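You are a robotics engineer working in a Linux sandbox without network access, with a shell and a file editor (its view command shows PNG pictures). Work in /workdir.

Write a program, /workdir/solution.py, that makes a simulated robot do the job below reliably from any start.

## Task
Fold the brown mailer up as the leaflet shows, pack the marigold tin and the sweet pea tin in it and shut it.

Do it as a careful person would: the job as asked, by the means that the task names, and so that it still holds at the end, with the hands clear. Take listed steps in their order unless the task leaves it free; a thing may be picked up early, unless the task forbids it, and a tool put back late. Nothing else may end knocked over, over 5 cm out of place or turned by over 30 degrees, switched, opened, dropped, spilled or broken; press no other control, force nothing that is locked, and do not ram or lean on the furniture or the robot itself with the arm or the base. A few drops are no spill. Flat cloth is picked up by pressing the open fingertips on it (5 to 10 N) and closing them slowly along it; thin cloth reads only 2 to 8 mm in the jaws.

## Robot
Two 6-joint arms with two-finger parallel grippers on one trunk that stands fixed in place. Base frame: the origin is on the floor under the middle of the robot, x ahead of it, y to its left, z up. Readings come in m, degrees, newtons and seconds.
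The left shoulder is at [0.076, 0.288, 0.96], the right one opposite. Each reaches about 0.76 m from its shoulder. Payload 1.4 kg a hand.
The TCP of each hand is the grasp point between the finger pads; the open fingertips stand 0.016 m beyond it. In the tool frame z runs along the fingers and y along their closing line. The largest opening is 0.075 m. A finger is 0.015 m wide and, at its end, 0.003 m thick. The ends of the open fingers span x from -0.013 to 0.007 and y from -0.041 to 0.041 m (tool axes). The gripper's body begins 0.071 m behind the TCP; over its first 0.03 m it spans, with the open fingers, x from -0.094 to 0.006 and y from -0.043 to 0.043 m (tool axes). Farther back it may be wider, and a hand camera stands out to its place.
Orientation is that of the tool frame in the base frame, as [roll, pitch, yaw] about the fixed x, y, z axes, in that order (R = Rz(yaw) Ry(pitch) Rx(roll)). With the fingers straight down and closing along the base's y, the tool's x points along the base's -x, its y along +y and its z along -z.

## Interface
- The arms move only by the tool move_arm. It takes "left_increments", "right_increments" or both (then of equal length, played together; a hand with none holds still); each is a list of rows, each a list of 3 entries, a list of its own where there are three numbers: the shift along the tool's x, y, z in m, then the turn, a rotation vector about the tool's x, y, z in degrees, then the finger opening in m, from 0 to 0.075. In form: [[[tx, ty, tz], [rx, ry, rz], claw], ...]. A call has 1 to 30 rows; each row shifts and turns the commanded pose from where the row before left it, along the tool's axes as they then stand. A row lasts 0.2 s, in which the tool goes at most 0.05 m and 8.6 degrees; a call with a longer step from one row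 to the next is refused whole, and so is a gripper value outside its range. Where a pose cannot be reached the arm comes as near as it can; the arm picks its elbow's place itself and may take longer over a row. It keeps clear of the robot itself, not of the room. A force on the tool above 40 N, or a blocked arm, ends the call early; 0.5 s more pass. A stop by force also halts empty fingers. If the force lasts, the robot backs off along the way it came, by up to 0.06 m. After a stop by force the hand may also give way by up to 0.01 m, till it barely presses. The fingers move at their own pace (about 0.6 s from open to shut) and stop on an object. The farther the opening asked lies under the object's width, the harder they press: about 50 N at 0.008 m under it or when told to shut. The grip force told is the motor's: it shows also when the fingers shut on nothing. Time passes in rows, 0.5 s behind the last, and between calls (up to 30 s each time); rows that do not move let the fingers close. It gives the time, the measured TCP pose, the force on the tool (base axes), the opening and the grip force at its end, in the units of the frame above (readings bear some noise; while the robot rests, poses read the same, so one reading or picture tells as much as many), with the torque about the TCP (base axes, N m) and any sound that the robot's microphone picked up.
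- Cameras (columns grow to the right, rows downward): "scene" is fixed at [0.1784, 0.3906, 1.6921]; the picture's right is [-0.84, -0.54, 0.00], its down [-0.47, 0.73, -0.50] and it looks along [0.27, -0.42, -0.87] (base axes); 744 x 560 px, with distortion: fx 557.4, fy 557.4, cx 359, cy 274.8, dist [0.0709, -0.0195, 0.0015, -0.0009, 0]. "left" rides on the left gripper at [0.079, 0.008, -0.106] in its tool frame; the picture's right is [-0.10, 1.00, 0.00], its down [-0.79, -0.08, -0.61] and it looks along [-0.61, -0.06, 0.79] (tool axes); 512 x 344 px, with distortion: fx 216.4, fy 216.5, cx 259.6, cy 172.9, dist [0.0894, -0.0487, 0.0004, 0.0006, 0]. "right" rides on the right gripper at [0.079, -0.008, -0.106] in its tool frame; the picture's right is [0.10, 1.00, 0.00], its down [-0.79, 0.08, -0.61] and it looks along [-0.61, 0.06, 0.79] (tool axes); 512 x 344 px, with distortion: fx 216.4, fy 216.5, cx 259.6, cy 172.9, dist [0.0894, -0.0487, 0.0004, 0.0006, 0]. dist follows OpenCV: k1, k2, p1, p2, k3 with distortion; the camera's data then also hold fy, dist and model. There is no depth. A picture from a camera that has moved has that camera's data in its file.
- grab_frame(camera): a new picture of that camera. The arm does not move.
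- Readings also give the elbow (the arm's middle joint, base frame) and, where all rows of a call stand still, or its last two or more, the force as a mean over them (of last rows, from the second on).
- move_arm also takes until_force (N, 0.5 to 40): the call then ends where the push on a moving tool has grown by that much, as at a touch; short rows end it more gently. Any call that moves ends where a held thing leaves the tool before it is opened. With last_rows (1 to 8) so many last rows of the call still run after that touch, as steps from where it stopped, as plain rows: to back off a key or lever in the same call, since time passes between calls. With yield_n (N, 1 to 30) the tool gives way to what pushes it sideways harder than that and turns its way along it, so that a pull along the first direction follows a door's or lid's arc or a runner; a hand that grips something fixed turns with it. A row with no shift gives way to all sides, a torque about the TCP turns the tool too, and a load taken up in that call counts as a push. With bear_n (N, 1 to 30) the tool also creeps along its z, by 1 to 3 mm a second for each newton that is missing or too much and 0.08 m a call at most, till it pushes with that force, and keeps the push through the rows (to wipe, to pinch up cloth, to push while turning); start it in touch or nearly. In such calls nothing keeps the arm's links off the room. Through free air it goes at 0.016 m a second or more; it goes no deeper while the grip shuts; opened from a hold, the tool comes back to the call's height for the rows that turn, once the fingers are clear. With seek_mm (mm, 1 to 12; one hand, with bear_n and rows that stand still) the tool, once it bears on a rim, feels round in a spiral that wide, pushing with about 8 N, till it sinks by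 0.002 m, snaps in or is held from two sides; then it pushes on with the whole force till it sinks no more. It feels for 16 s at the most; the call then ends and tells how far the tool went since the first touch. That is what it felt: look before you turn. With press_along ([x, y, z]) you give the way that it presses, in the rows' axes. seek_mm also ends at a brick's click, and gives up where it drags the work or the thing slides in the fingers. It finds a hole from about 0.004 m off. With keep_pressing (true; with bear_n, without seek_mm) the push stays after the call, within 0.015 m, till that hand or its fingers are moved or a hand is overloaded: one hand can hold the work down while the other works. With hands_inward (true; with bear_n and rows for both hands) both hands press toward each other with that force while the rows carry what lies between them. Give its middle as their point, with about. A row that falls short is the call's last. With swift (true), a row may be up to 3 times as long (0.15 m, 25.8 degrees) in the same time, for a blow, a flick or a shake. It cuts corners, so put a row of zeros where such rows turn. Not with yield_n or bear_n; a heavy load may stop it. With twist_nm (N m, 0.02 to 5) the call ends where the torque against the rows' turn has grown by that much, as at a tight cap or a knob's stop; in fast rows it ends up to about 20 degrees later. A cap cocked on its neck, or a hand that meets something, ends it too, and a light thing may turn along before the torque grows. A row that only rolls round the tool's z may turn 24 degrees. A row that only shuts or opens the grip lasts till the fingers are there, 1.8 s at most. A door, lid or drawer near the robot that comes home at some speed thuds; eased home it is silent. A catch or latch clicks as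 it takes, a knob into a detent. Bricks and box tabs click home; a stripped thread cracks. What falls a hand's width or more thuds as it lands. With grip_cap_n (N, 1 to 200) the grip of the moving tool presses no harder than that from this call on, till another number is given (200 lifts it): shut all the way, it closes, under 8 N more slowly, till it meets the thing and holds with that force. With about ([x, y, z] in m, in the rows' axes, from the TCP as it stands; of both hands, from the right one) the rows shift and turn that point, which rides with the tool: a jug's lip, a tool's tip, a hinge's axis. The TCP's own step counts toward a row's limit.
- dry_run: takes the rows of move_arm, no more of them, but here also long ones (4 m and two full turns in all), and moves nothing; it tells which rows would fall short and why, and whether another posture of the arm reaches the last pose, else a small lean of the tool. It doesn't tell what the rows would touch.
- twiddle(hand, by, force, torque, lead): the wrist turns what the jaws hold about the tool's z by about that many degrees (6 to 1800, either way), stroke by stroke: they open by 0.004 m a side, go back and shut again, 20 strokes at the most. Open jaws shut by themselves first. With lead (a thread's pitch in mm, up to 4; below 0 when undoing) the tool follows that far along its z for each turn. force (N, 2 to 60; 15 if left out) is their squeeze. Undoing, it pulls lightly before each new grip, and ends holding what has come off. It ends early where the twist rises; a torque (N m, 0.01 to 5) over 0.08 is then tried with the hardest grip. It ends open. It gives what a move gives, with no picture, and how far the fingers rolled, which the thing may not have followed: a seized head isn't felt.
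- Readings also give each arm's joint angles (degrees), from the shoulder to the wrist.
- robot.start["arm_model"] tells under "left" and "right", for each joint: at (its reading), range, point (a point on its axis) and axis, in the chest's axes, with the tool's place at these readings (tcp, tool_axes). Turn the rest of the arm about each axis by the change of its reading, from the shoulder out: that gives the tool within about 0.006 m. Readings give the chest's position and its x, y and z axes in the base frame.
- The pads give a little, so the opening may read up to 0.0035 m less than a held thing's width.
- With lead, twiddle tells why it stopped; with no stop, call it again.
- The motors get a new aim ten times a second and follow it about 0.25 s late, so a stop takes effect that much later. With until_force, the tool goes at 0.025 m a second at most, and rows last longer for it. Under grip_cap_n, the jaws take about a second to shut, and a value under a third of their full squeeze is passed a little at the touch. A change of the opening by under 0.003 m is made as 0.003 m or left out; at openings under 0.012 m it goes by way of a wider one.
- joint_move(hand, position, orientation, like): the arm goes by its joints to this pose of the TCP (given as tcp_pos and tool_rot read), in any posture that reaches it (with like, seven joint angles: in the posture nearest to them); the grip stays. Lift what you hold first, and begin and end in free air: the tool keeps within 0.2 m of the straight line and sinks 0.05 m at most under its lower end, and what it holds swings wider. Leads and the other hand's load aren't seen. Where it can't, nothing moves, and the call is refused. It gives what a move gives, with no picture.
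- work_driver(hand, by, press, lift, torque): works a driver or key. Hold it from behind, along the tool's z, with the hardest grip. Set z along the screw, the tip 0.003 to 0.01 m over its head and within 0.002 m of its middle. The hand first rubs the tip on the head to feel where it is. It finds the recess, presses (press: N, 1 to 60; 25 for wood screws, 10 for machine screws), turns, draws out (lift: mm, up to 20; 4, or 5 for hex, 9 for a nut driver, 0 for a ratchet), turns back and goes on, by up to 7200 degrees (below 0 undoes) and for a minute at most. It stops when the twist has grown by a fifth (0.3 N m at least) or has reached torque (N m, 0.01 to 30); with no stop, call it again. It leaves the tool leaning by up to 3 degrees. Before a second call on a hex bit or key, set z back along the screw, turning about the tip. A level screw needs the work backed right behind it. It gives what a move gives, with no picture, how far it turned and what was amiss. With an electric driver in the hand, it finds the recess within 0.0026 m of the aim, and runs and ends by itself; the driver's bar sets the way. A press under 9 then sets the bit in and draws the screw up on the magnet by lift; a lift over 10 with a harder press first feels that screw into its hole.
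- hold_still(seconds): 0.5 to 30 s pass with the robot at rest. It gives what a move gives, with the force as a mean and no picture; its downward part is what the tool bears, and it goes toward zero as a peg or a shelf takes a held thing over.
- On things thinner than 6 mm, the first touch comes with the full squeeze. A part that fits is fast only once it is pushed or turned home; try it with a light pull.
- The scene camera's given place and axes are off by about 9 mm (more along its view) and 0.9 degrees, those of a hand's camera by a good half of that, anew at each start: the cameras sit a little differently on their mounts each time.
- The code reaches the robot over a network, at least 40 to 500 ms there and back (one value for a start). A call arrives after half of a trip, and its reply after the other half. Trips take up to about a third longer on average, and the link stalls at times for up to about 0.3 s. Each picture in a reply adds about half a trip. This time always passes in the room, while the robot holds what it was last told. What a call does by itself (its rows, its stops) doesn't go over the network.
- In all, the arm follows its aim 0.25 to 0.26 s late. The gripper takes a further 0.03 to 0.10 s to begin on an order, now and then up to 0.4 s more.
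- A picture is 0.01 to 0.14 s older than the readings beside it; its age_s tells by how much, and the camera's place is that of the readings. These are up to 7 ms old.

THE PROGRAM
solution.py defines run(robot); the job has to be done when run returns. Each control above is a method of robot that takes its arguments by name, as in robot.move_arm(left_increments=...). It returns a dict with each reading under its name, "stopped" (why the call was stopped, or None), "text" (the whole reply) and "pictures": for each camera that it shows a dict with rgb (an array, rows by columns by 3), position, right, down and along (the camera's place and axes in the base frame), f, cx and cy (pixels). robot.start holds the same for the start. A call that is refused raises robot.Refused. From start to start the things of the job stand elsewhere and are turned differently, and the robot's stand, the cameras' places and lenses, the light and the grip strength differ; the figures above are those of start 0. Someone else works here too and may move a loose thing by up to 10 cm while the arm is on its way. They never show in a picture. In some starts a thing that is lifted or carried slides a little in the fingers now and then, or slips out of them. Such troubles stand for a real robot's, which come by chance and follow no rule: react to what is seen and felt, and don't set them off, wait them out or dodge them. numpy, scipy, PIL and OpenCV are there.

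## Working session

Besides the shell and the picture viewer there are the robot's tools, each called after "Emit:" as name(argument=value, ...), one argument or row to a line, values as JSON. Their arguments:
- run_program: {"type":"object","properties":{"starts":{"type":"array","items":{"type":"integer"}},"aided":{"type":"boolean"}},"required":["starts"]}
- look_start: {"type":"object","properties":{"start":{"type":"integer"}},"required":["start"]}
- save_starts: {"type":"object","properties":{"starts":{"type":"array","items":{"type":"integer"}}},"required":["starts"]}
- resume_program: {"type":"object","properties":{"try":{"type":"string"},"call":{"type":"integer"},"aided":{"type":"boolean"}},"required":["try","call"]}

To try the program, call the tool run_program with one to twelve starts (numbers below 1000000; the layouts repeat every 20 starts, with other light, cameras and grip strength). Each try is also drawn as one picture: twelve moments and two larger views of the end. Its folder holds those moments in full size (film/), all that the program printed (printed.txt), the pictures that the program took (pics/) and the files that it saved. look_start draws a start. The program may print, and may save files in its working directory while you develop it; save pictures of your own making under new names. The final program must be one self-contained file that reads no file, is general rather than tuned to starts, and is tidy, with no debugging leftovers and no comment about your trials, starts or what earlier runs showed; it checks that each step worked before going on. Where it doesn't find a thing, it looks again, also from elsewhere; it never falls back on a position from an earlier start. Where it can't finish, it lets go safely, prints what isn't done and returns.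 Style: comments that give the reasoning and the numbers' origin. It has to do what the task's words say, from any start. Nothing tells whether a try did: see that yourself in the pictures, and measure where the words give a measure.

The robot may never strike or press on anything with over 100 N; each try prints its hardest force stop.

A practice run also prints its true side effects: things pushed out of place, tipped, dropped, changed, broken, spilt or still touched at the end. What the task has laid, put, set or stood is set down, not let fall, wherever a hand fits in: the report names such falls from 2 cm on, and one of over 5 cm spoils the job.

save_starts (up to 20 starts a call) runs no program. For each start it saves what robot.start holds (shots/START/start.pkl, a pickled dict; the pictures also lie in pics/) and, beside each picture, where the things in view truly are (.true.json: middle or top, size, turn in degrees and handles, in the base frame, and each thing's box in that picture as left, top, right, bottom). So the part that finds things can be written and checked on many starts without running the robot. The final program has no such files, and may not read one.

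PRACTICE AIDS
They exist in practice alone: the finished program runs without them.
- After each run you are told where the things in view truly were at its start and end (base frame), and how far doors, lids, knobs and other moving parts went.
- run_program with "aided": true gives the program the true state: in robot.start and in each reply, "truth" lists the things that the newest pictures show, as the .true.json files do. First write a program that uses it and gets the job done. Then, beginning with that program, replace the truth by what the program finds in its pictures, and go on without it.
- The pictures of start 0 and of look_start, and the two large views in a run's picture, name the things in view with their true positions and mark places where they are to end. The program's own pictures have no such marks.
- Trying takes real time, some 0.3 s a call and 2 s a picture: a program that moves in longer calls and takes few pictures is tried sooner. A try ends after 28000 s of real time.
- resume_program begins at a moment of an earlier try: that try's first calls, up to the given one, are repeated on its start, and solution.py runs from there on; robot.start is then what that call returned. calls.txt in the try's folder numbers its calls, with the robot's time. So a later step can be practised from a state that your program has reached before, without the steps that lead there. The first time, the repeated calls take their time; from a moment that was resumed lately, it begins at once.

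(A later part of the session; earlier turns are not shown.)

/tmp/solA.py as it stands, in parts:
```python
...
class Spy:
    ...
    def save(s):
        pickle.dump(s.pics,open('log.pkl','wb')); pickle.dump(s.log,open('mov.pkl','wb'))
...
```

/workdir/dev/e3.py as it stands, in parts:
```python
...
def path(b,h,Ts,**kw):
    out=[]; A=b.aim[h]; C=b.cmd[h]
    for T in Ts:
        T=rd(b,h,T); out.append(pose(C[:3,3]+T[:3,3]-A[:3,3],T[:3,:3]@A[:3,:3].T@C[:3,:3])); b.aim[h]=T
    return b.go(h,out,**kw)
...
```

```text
truly, at the end (base frame, m): brown mailer middle [0.284, 0.118, 0.741], turned 134.0 degrees; brown mailer right wall top middle [0.226, 0.178, 0.793], turned to 87.7 degrees (shut 90.0, open 0.0); brown mailer right outer wall middle [0.224, 0.179, 0.767], turned to 89.5 degrees (shut 90.0, open 0.0); brown mailer right inner wall middle [0.228, 0.176, 0.768], turned to 92.3 degrees (shut 90.0, open 0.0); brown mailer right lid wing middle [0.232, 0.172, 0.772], turned to 95.6 degrees (shut 90.0, open 0.0); brown mailer front wall middle [0.323, 0.155, 0.767], turned to 89.4 degrees (shut 90.0, open 0.0); brown mailer tuck flap middle [0.321, 0.154, 0.766], turned to 88.3 degrees (shut 90.0, open 0.0); seed tin board middle [0.378, -0.176, 0.745], turned -126.0 degrees; brown mailer lid middle [0.284, 0.117, 0.791], turned to 91.2 degrees (shut 90.0, open 0.0)
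truly, parts that move: brown mailer back wall turns from 90 (shut) to 0 (open) degrees: -0 at the start, -0.1 to 164.2 on the way, 91.1 at the end; brown mailer left back ear turns from 90 (shut) to 0 (open) degrees: 0 at the start, -77.9 to 170.6 on the way, 89.5 at the end; brown mailer lid turns from 90 (shut) to 0 (open) degrees: -0 at the start, -52.4 to 91.2 on the way, 91.2 at the end; brown mailer left outer wall turns from 90 (shut) to 0 (open) degrees: -0 at the start, -0.1 to 90.5 on the way, 89.5 at the end; brown mailer left lid wing turns from 90 (shut) to 0 (open) degrees: 0 at the start, 0 to 172 on the way, 96.2 at the end; brown mailer right back ear turns from 90 (shut) to 0 (open) degrees: 0 at the start, -77.9 to 162.6 on the way, 89.5 at the end; brown mailer left wall top turns from 90 (shut) to 0 (open) degrees: 0 at the start, -0.2 to 100.3 on the way, 88.5 at the end; brown mailer front wall turns from 90 (shut) to 0 (open) degrees: 0 at the start, 0 to 163 on the way, 89.4 at the end
Could not bend the tuck: the box is not where it was.
Could not bend the tuck: the box is not where it was.
Could not bend the tuck: the box is not where it was.

start 179: the program ran to its end; ended at 3151 s after 1209 calls; force stops 0; side effects: none; picture: runs/106_start179/film.png
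truly, at the start (base frame, m): brown mailer middle [0.475, 0.219, 0.741], turned -94.0 degrees; marigold tin middle [0.554, -0.193, 0.764], turned -7.0 degrees; brown mailer inside top [0.479, 0.218, 0.742], turned -94.0 degrees; sweet pea tin middle [0.559, -0.102, 0.764], turned 1.0 degrees; brown mailer left front ear middle [0.405, 0.331, 0.741], turned to -0.0 degrees (shut 90.0, open 0.0); brown mailer left inner wall middle [0.488, 0.386, 0.741], turned to 0.0 degrees (shut 90.0, open 0.0); brown mailer left wall top middle [0.485, 0.358, 0.741], turned to 0.0 degrees (shut 90.0, open 0.0); brown mailer left outer wall middle [0.483, 0.33, 0.741], turned to -0.0 degrees (shut 90.0, open 0.0); brown mailer front wall middle [0.396, 0.225, 0.741], turned to 0.0 degrees (shut 90.0, open 0.0); brown mailer left back ear middle [0.561, 0.319, 0.741], turned to 0.0 degrees (shut 90.0, open 0.0); seed tin board middle [0.557, -0.147, 0.745], turned -3.0 degrees
truly, at the end (base frame, m): brown mailer middle [0.46, 0.079, 0.741], turned 178.0 degrees; brown mailer front wall middle [0.462, 0.133, 0.767], turned to 89.3 degrees (shut 90.0, open 0.0); brown mailer right front ear middle [0.377, 0.113, 0.766], turned to 89.5 degrees (shut 90.0, open 0.0); brown mailer tuck flap middle [0.461, 0.131, 0.766], turned to 88.4 degrees (shut 90.0, open 0.0)
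truly, parts that move: brown mailer left front ear turns from 90 (shut) to 0 (open) degrees: -0 at the start, -33.6 to 162.8 on the way, 89.5 at the end; brown mailer left inner wall turns from 90 (shut) to 0 (open) degrees: 0 at the start, -0.4 to 100 on the way, 91.3 at the end; brown mailer left wall top turns from 90 (shut) to 0 (open) degrees: 0 at the start, -0.2 to 100.7 on the way, 88.4 at the end; brown mailer left outer wall turns from 90 (shut) to 0 (open) degrees: -0 at the start, -0.1 to 90.7 on the way, 89.5 at the end; brown mailer front wall turns from 90 (shut) to 0 (open) degrees: 0 at the start, 0 to 151.9 on the way, 89.3 at the end; brown mailer left back ear turns from 90 (shut) to 0 (open) degrees: 0 at the start, -49.4 to 170.1 on the way, 89.5 at the end; brown mailer back wall turns from 90 (shut) to 0 (open) degrees: -0 at the start, -0 to 155.8 on the way, 91.2 at the end; brown mailer right front ear turns from 90 (shut) to 0 (open) degrees: -0 at the start, -33.6 to 162.6 on the way, 89.5 at the end
Could not raise the front wall: the right arm stopped: row 28 (row 28: the arm would meet the other arm; short by 0.014 m and 2.0 degrees).
Could not raise the front wall: the right arm stopped: row 30 (row 30: the arm would meet the other arm; short by 0.016 m and 3.0 degrees).
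Could not raise the front wall: the right arm stopped: row 23 (row 23: the arm would meet the other arm; short by 0.014 m and 2.0 degrees).

start 180: the program ran to its end; ended at 2464 s after 926 calls; force stops 1, the hardest at 40 N; side effects: none; picture: runs/106_start180/film.png
truly, at the start (base frame, m): brown mailer middle [0.374, 0.116, 0.741], turned -60.0 degrees; marigold tin middle [0.531, -0.302, 0.764], turned 38.0 degrees; brown mailer inside top [0.378, 0.118, 0.742], turned -60.0 degrees; sweet pea tin middle [0.469, -0.234, 0.764], turned 47.0 degrees; brown mailer front wall middle [0.306, 0.077, 0.741], turned to 0.0 degrees (shut 90.0, open 0.0); brown mailer right front ear middle [0.36, -0.015, 0.741], turned to -0.0 degrees (shut 90.0, open 0.0); brown mailer left front ear middle [0.254, 0.17, 0.741], turned to -0.0 degrees (shut 90.0, open 0.0); brown mailer right outer wall middle [0.43, 0.019, 0.741], turned to -0.0 degrees (shut 90.0, open 0.0); brown mailer left outer wall middle [0.319, 0.213, 0.741], turned to -0.0 degrees (shut 90.0, open 0.0); brown mailer back wall middle [0.443, 0.156, 0.741], turned to -0.0 degrees (shut 90.0, open 0.0); brown mailer right wall top middle [0.444, -0.006, 0.741], turned to 0.0 degrees (shut 90.0, open 0.0); brown mailer left wall top middle [0.304, 0.238, 0.741], turned to 0.0 degrees (shut 90.0, open 0.0); brown mailer right back ear middle [0.495, 0.062, 0.741], turned to 0.0 degrees (shut 90.0, open 0.0); brown mailer left back ear middle [0.389, 0.247, 0.741], turned to 0.0 degrees (shut 90.0, open 0.0); brown mailer right inner wall middle [0.458, -0.03, 0.741], turned to 0.0 degrees (shut 90.0, open 0.0); brown mailer left inner wall middle [0.291, 0.262, 0.741], turned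 to 0.0 degrees (shut 90.0, open 0.0)
truly, at the end (base frame, m): brown mailer middle [0.375, -0.03, 0.741], turned 46.0 degrees; seed tin board middle [0.5, -0.268, 0.745], turned 42.0 degrees
truly, parts that move: brown mailer front wall turns from 90 (shut) to 0 (open) degrees: 0 at the start, 0 to 162.5 on the way, 89.4 at the end; brown mailer right front ear turns from 90 (shut) to 0 (open) degrees: -0 at the start, -71.8 to 158.3 on the way, 89.5 at the end; brown mailer left front ear turns from 90 (shut) to 0 (open) degrees: -0 at the start, -71.8 to 164.9 on the way, 89.5 at the end; brown mailer right outer wall turns from 90 (shut) to 0 (open) degrees: -0 at the start, -0.2 to 90.5 on the way, 89.5 at the end; brown mailer left outer wall turns from 90 (shut) to 0 (open) degrees: -0 at the start, -0.1 to 90.5 on the way, 89.5 at the end; brown mailer back wall turns from 90 (shut) to 0 (open) degrees: -0 at the start, -0 to 162.6 on the way, 90.9 at the end; brown mailer right wall top turns from 90 (shut) to 0 (open) degrees: 0 at the start, 0 to 102.6 on the way, 87.7 at the end; brown mailer left wall top turns from 90 (shut) to 0 (open) degrees: 0 at the start, -0.3 to 102.7 on the way, 87.4 at the end

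start 181: the program ran to its end; ended at 3704 s after 1293 calls; force stops 1, the hardest at 40 N; side effects: none; picture: runs/106_start181/film.png
truly, at the start (base frame, m): brown mailer middle [0.205, 0.174, 0.741], turned -76.0 degrees; marigold tin middle [0.243, -0.078, 0.764], turned -97.0 degrees; brown mailer inside top [0.209, 0.175, 0.742], turned -76.0 degrees; sweet pea tin middle [0.335, -0.082, 0.764], turned -88.0 degrees; brown mailer right inner wall middle [0.245, 0.011, 0.741], turned to -0.0 degrees (shut 90.0, open 0.0); seed tin board middle [0.289, -0.08, 0.745], turned -92.0 degrees; brown mailer lid middle [0.358, 0.212, 0.741], turned to -0.0 degrees (shut 90.0, open 0.0); brown mailer right wall top middle [0.239, 0.038, 0.741], turned to -0.0 degrees (shut 90.0, open 0.0); brown mailer back wall middle [0.282, 0.193, 0.741], turned to -0.0 degrees (shut 90.0, open 0.0); brown mailer left lid wing middle [0.337, 0.306, 0.741], turned to 0.0 degrees (shut 90.0, open 0.0); brown mailer left back ear middle [0.255, 0.296, 0.741], turned to 0.0 degrees (shut 90.0, open 0.0); brown mailer right outer wall middle [0.232, 0.065, 0.741], turned to -0.0 degrees (shut 90.0, open 0.0); brown mailer right back ear middle [0.306, 0.089, 0.741], turned to 0.0 degrees (shut 90.0, open 0.0); brown mailer tuck flap middle [0.431, 0.23, 0.741], turned to -0.0 degrees (shut 90.0, open 0.0); brown mailer right front ear middle [0.155, 0.052, 0.741], turned to -0.0 degrees (shut 90.0, open 0.0); brown mailer right lid wing middle [0.383, 0.118, 0.741], turned to 0.0 degrees (shut 90.0, open 0.0)
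truly, at the end (base frame, m): brown mailer middle [0.29, 0.117, 0.741], turned 165.0 degrees; brown mailer front wall middle [0.303, 0.169, 0.767], turned to 89.6 degrees (shut 90.0, open 0.0); brown mailer tuck flap middle [0.303, 0.167, 0.766], turned to 88.2 degrees (shut 90.0, open 0.0); brown mailer right front ear middle [0.217, 0.167, 0.766], turned to 89.5 degrees (shut 90.0, open 0.0); brown mailer right wall top middle [0.209, 0.138, 0.793], turned to 87.1 degrees (shut 90.0, open 0.0); yellow t-shirt middle [0.61, -0.306, 0.768], its own corners (two of the hem, then the upper outer ends) [[0.547, -0.288, 0.742], [0.576, -0.375, 0.742], [0.606, -0.402, 0.741], [0.566, -0.224, 0.741]], the middle of its top edge [0.71, -0.327, 0.742], 20% lying open; brown mailer lid middle [0.29, 0.117, 0.791], turned to 91.3 degrees (shut 90.0, open 0.0); brown mailer right inner wall middle [0.211, 0.137, 0.768], turned to 92.5 degrees (shut 90.0, open 0.0); brown mailer right outer wall middle [0.207, 0.139, 0.767], turned to 89.5 degrees (shut 90.0, open 0.0)
truly, parts that move: brown mailer right inner wall turns from 90 (shut) to 0 (open) degrees: -0 at the start, -0.4 to 105.1 on the way, 92.5 at the end; brown mailer lid turns from 90 (shut) to 0 (open) degrees: -0 at the start, -51.2 to 91.4 on the way, 91.3 at the end; brown mailer right wall top turns from 90 (shut) to 0 (open) degrees: -0 at the start, -0 to 103.4 on the way, 87.1 at the end; brown mailer back wall turns from 90 (shut) to 0 (open) degrees: -0 at the start, -0.1 to 163.6 on the way, 90.9 at the end; brown mailer left lid wing turns from 90 (shut) to 0 (open) degrees: 0 at the start, 0 to 172 on the way, 98.1 at the end; brown mailer left back ear turns from 90 (shut) to 0 (open) degrees: 0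 at the start, -75.7 to 164.3 on the way, 89.5 at the end; brown mailer right outer wall turns from 90 (shut) to 0 (open) degrees: -0 at the start, -0.1 to 90.5 on the way, 89.5 at the end; brown mailer right back ear turns from 90 (shut) to 0 (open) degrees: 0 at the start, -75.7 to 166.8 on the way, 89.5 at the end
Looking again: no hand can get a view.
Could not prise the left inner flap: the arms stopped: stopped in row 14 (right hand): the force on the tool passed its limit at 40 N (the readings are from after the stop); the commanded pose is now the measured one.

start 182: the program ran to its end; ended at 2550 s after 957 calls; force stops 0; side effects: none; picture: runs/106_start182/film.png
truly, at the start (base frame, m): brown mailer middle [0.29, 0.258, 0.741], turned -86.0 degrees; marigold tin middle [0.412, -0.043, 0.764], turned 90.0 degrees; brown mailer inside top [0.294, 0.259, 0.742], turned -86.0 degrees; sweet pea tin middle [0.32, -0.05, 0.764], turned 99.0 degrees; brown mailer front wall middle [0.211, 0.253, 0.741], turned to 0.0 degrees (shut 90.0, open 0.0); brown mailer left outer wall middle [0.282, 0.37, 0.741], turned to -0.0 degrees (shut 90.0, open 0.0); brown mailer left front ear middle [0.204, 0.359, 0.741], turned to -0.0 degrees (shut 90.0, open 0.0); brown mailer back wall middle [0.369, 0.264, 0.741], turned to -0.0 degrees (shut 90.0, open 0.0); brown mailer left wall top middle [0.28, 0.398, 0.741], turned to 0.0 degrees (shut 90.0, open 0.0); brown mailer left back ear middle [0.36, 0.371, 0.741], turned to 0.0 degrees (shut 90.0, open 0.0); brown mailer left inner wall middle [0.278, 0.426, 0.741], turned to 0.0 degrees (shut 90.0, open 0.0); brown mailer right outer wall middle [0.298, 0.147, 0.741], turned to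 -0.0 degrees (shut 90.0, open 0.0); brown mailer right front ear middle [0.22, 0.146, 0.741], turned to -0.0 degrees (shut 90.0, open 0.0); brown mailer right back ear middle [0.375, 0.158, 0.741], turned to 0.0 degrees (shut 90.0, open 0.0); brown mailer right wall top middle [0.3, 0.119, 0.741], turned to 0.0 degrees (shut 90.0, open 0.0); brown mailer lid middle [0.447, 0.27, 0.741], turned to -0.0 degrees (shut 90.0, open 0.0)
truly, at the end (base frame, m): brown mailer right wall top middle [0.269, 0.182, 0.793], turned to 88.4 degrees (shut 90.0, open 0.0); brown mailer right outer wall middle [0.268, 0.183, 0.767], turned to 89.5 degrees (shut 90.0, open 0.0); brown mailer right lid wing middle [0.276, 0.176, 0.772], turned to 97.2 degrees (shut 90.0, open 0.0); brown mailer front wall middle [0.366, 0.159, 0.767], turned to 89.5 degrees (shut 90.0, open 0.0); brown mailer tuck flap middle [0.365, 0.158, 0.766], turned to 88.3 degrees (shut 90.0, open 0.0); brown mailer lid middle [0.327, 0.122, 0.791], turned to 91.2 degrees (shut 90.0, open 0.0)
truly, parts that move: brown mailer front wall turns from 90 (shut) to 0 (open) degrees: 0 at the start, 0 to 160.1 on the way, 89.5 at the end; brown mailer left outer wall turns from 90 (shut) to 0 (open) degrees: -0 at the start, -0.1 to 90.5 on the way, 89.5 at the end; brown mailer left front ear turns from 90 (shut) to 0 (open) degrees: -0 at the start, -63.6 to 170.9 on the way, 89.5 at the end; brown mailer back wall turns from 90 (shut) to 0 (open) degrees: -0 at the start, -0.1 to 163.3 on the way, 91 at the end; brown mailer left wall top turns from 90 (shut) to 0 (open) degrees: 0 at the start, -0.6 to 102.9 on the way, 88.4 at the end; brown mailer left back ear turns from 90 (shut) to 0 (open) degrees: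 0 at the start, -73.9 to 166 on the way, 89.5 at the end; brown mailer left inner wall turns from 90 (shut) to 0 (open) degrees: 0 at the start, -0.4 to 97.8 on the way, 91.3 at the end; brown mailer right outer wall turns from 90 (shut) to 0 (open) degrees: -0 at the start, -0.1 to 90.5 on the way, 89.5 at the end
Could not prise the front flap: the right arm stopped: row 25 (row 25: the arm would meet the robot's body; short by 0.004 m and 1.0 degrees).

start 191: the program ran to its end; ended at 2842 s after 1005 calls; force stops 1, the hardest at 40 N; side effects: none; picture: runs/106_start191/film.png
truly, at the start (base frame, m): brown mailer middle [0.338, 0.143, 0.741], turned -93.0 degrees; marigold tin middle [0.408, -0.251, 0.764], turned -54.0 degrees; brown mailer inside top [0.342, 0.143, 0.742], turned -93.0 degrees; sweet pea tin middle [0.478, -0.191, 0.764], turned -45.0 degrees; brown mailer right front ear middle [0.255, 0.04, 0.741], turned to -0.0 degrees (shut 90.0, open 0.0); brown mailer front wall middle [0.259, 0.147, 0.741], turned to 0.0 degrees (shut 90.0, open 0.0); brown mailer right outer wall middle [0.333, 0.031, 0.741], turned to -0.0 degrees (shut 90.0, open 0.0); brown mailer right wall top middle [0.331, 0.003, 0.741], turned to 0.0 degrees (shut 90.0, open 0.0); brown mailer right inner wall middle [0.33, -0.025, 0.741], turned to 0.0 degrees (shut 90.0, open 0.0); brown mailer right back ear middle [0.411, 0.033, 0.741], turned to 0.0 degrees (shut 90.0, open 0.0); brown mailer back wall middle [0.417, 0.139, 0.741], turned to -0.0 degrees (shut 90.0, open 0.0); brown mailer left front ear middle [0.265, 0.253, 0.741], turned to -0.0 degrees (shut 90.0, open 0.0); brown mailer left outer wall middle [0.343, 0.255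, 0.741], turned to -0.0 degrees (shut 90.0, open 0.0); brown mailer left wall top middle [0.345, 0.283, 0.741], turned to 0.0 degrees (shut 90.0, open 0.0); brown mailer left back ear middle [0.421, 0.246, 0.741], turned to 0.0 degrees (shut 90.0, open 0.0); brown mailer right lid wing middle [0.493, 0.038, 0.741], turned to 0.0 degrees (shut 90.0, open 0.0)
truly, at the end (base frame, m): seed tin board middle [0.443, -0.221, 0.745], turned -49.0 degrees; new plum jam jar middle [0.63, 0.78, 0.896], turned -10.0 degrees
truly, parts that move: brown mailer right front ear turns from 90 (shut) to 0 (open) degrees: -0 at the start, -73.6 to 160.2 on the way, 89.5 at the end; brown mailer front wall turns from 90 (shut) to 0 (open) degrees: 0 at the start, 0 to 163.2 on the way, 89.5 at the end; brown mailer right outer wall turns from 90 (shut) to 0 (open) degrees: -0 at the start, -0.2 to 90.5 on the way, 89.5 at the end; brown mailer right wall top turns from 90 (shut) to 0 (open) degrees: 0 at the start, 0 to 103 on the way, 88.4 at the end; brown mailer right inner wall turns from 90 (shut) to 0 (open) degrees: 0 at the start, -0.3 to 97.4 on the way, 91.4 at the end; brown mailer right back ear turns from 90 (shut) to 0 (open) degrees: 0 at the start, -73.3 to 154.4 on the way, 89.5 at the end; brown mailer back wall turns from 90 (shut) to 0 (open) degrees: -0 at the start, -0.1 to 163.1 on the way, 91 at the end; brown mailer left front ear turns from 90 (shut) to 0 (open) degrees: -0 at the start, -73.6 to 167.5 on the way, 89.5 at the end
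Could not prise the front flap: the left arm stopped: stopped in row 2 (left hand): the force on the tool passed its limit at 40 N (the readings are from after the stop); the commanded pose is now the measured one.
```

```bash
cd /workdir; cmp solution.py runs/106_start172/solution.py && echo same; wc solution.py; ls runs | tail -14; ls runs/106_start172; ls runs/106_start172/pics | tail -12
```

```text
same
  2858  19725 150186 solution.py
105_start170
105_start171
106_start172
106_start173
106_start174
106_start175
106_start176
106_start177
106_start178
106_start179
106_start180
106_start181
106_start182
106_start191
calls.txt
film
film.png
pics
printed.txt
solution.py
975_left.json
975_left.png
984_left.json
984_left.png
987_right.json
987_right.png
989_scene.json
989_scene.png
992_left.json
992_left.png
998_left.json
998_left.png
```

```bash
cd /workdir; cat > /tmp/mont.py <<'E'
import glob,os,sys
from PIL import Image, ImageDraw
starts=[172,173,174,175,176,177,178,179,180,181,182,191]
def last(n,cam):
    fs=glob.glob(f'runs/106_start{n}/pics/*_{cam}.png')
    fs.sort(key=lambda f:int(os.path.basename(f).split('_')[0]))
    return fs
for part,name in ((starts[:6],'/tmp/a.png'),(starts[6:],'/tmp/b.png')):
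    W=Image.new('RGB',(512*4,344*3))
    for i,n in enumerate(part):
        for j,cam in enumerate(('left','right')):
            f=last(n,cam)[-1]
            im=Image.open(f).convert('RGB')
            ImageDraw.Draw(im).text((4,4),f'{n} {os.path.basename(f)}',fill=(255,0,0))
            W.paste(im,(512*((i%2)*2+j),344*(i//2)))
    W.save(name)
E
python3 /tmp/mont.py; ls runs/106_start172/film; for n in 172 173 174 175 176 177 178 179 180 181 182 191; do echo == $n; tail -4 runs/106_start$n/printed.txt; done
```

```text
00_0s.png
01_103s.png
02_323s.png
03_561s.png
04_781s.png
05_1048s.png
06_1374s.png
07_1589s.png
08_1869s.png
09_2128s.png
10_2478s.png
11_2634s.png
== 172
== 173
Could not fold the right back ear in: there is no place for the box where the arms can work on it.
Could not fold the right back ear in: there is no place for the box where the arms can work on it.
Could not fold the right back ear in: there is no place for the box where the arms can work on it.
Stopped: 8 attempts to fold the right back ear in have failed. Not done: fold the right back ear in, fold the right front ear in, square the back wall, square the front wall, raise the left flap, roll the left flap in, press the left side home, raise the right flap, roll the right flap in, press the right side home, fold the left wing, fold the right wing, bend the tuck, pack the marigold tin, pack the sweet pea tin, lower the lid, shut the lid.
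== 174
== 175
Could not raise the front wall: the right arm stopped: row 10 (row 10: the arm would meet the other arm; short by 0.008 m and 1.0 degrees).
== 176
== 177
== 178
Could not bend the tuck: the box is not where it was.
Could not bend the tuck: the box is not where it was.
Could not bend the tuck: the box is not where it was.
== 179
Could not raise the front wall: the right arm stopped: row 28 (row 28: the arm would meet the other arm; short by 0.014 m and 2.0 degrees).
Could not raise the front wall: the right arm stopped: row 30 (row 30: the arm would meet the other arm; short by 0.016 m and 3.0 degrees).
Could not raise the front wall: the right arm stopped: row 23 (row 23: the arm would meet the other arm; short by 0.014 m and 2.0 degrees).
== 180
== 181
Looking again: no hand can get a view.
Could not prise the left inner flap: the arms stopped: stopped in row 14 (right hand): the force on the tool passed its limit at 40 N (the readings are from after the stop); the commanded pose is now the measured one.
== 182
Could not prise the front flap: the right arm stopped: row 25 (row 25: the arm would meet the robot's body; short by 0.004 m and 1.0 degrees).
== 191
Could not prise the front flap: the left arm stopped: stopped in row 2 (left hand): the force on the tool passed its limit at 40 N (the readings are from after the stop); the commanded pose is now the measured one.
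```

View /tmp/a.png

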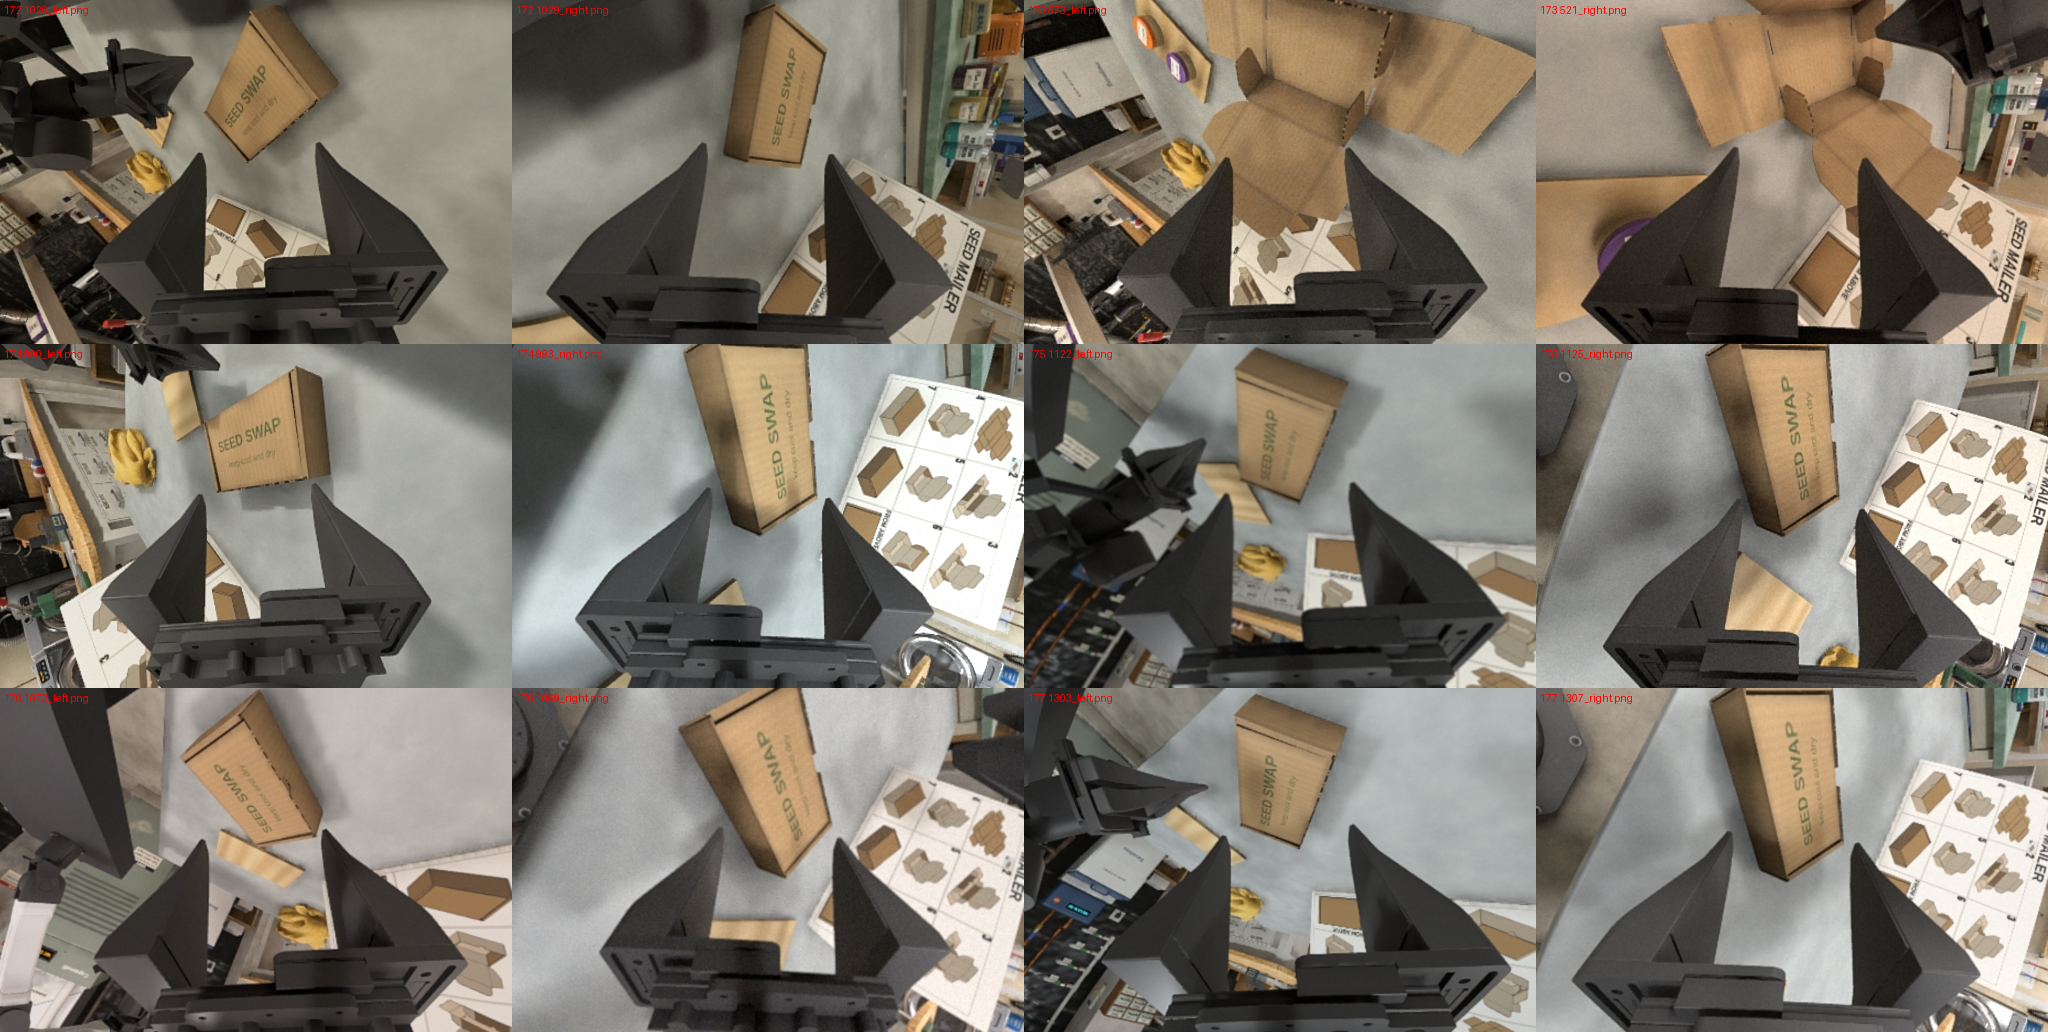

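View /tmp/b.png

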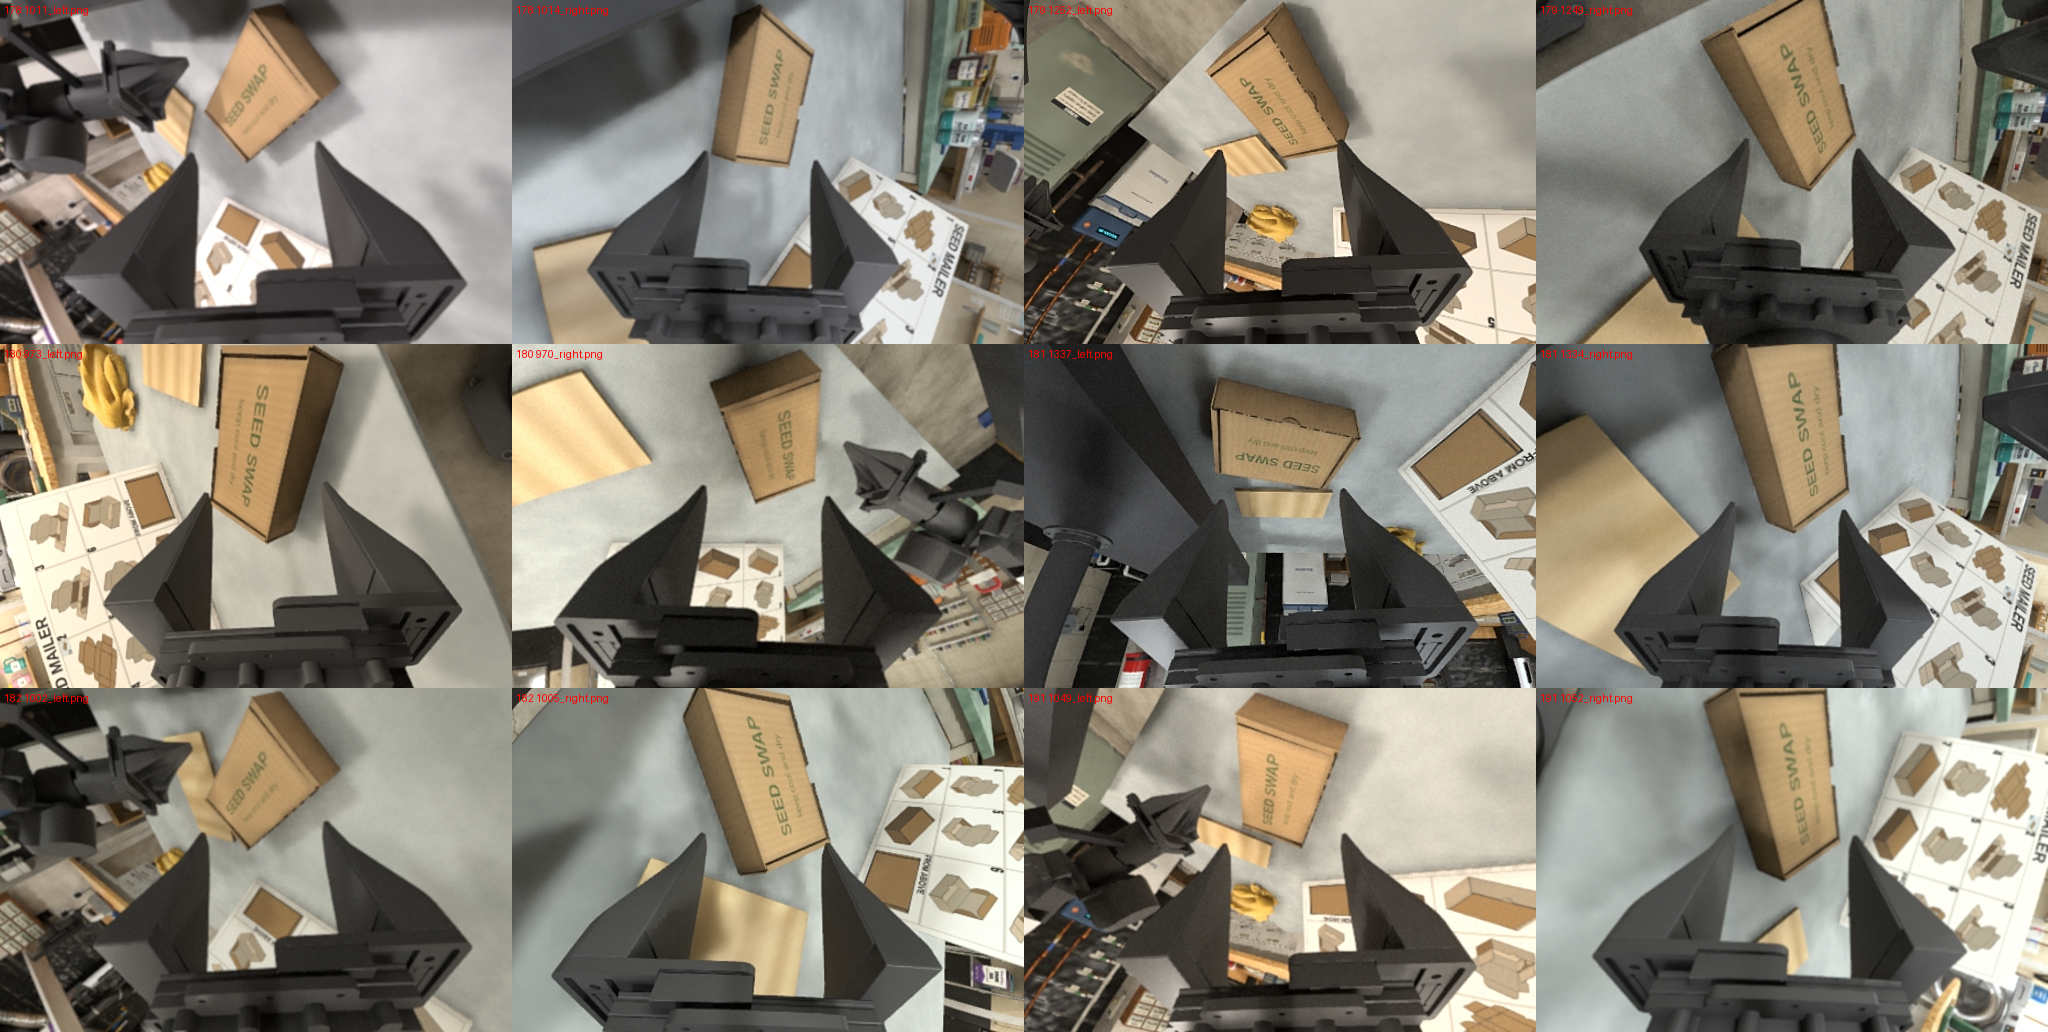

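```bash
cd /workdir; cat > /tmp/mont2.py <<'E'
import glob,os,sys
import numpy as np, cv2
from PIL import Image, ImageDraw
starts=[172,173,174,175,176,177,178,179,180,181,182,191]
def allp(n):
    fs=[f for f in glob.glob(f'runs/106_start{n}/pics/*.png')]
    fs.sort(key=lambda f:int(os.path.basename(f).split('_')[0]))
    return fs
W=Image.new('RGB',(512*4,344*3))
for i,n in enumerate(starts):
    pick=None
    for f in reversed(allp(n)):
        if 'scene' in f: continue
        a=np.array(Image.open(f).convert('RGB'))
        h=cv2.cvtColor(cv2.GaussianBlur(a,(3,3),0),cv2.COLOR_RGB2HSV)
        pu=((h[...,0]>125)&(h[...,0]<160)&(h[...,1]>110)&(h[...,2]>50)).sum()
        orr=((h[...,0]>4)&(h[...,0]<14)&(h[...,1]>190)&(h[...,2]>120)).sum()
        if pu>250 and orr>150: pick=f;break
    if pick is None: print(n,'none'); continue
    im=Image.open(pick).convert('RGB')
    ImageDraw.Draw(im).text((4,4),f'{n} {os.path.basename(pick)}',fill=(255,0,0))
    W.paste(im,(512*(i%4),344*(i//4)))
W.save('/tmp/a.png')
W=Image.new('RGB',(520*4,400*3))
for i,n in enumerate(starts):
    f=sorted(glob.glob(f'runs/106_start{n}/film/*.png'))[-1]
    im=Image.open(f).convert('RGB'); print(im.size)
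    im=im.resize((520,400))
    ImageDraw.Draw(im).text((4,4),f'{n} {os.path.basename(f)}',fill=(255,0,0))
    W.paste(im,(520*(i%4),400*(i//4)))
W.save('/tmp/b.png')
print(Image.open('runs/106_start172/film.png').size)
E
python3 /tmp/mont2.py
```

```text
172 none
173 none
175 none
177 none
179 none
180 none
182 none
191 none
(640, 400)
(640, 400)
(640, 400)
(640, 400)
(640, 400)
(640, 400)
(640, 400)
(640, 400)
(640, 400)
(640, 400)
(640, 400)
(640, 400)
(1280, 1000)
```

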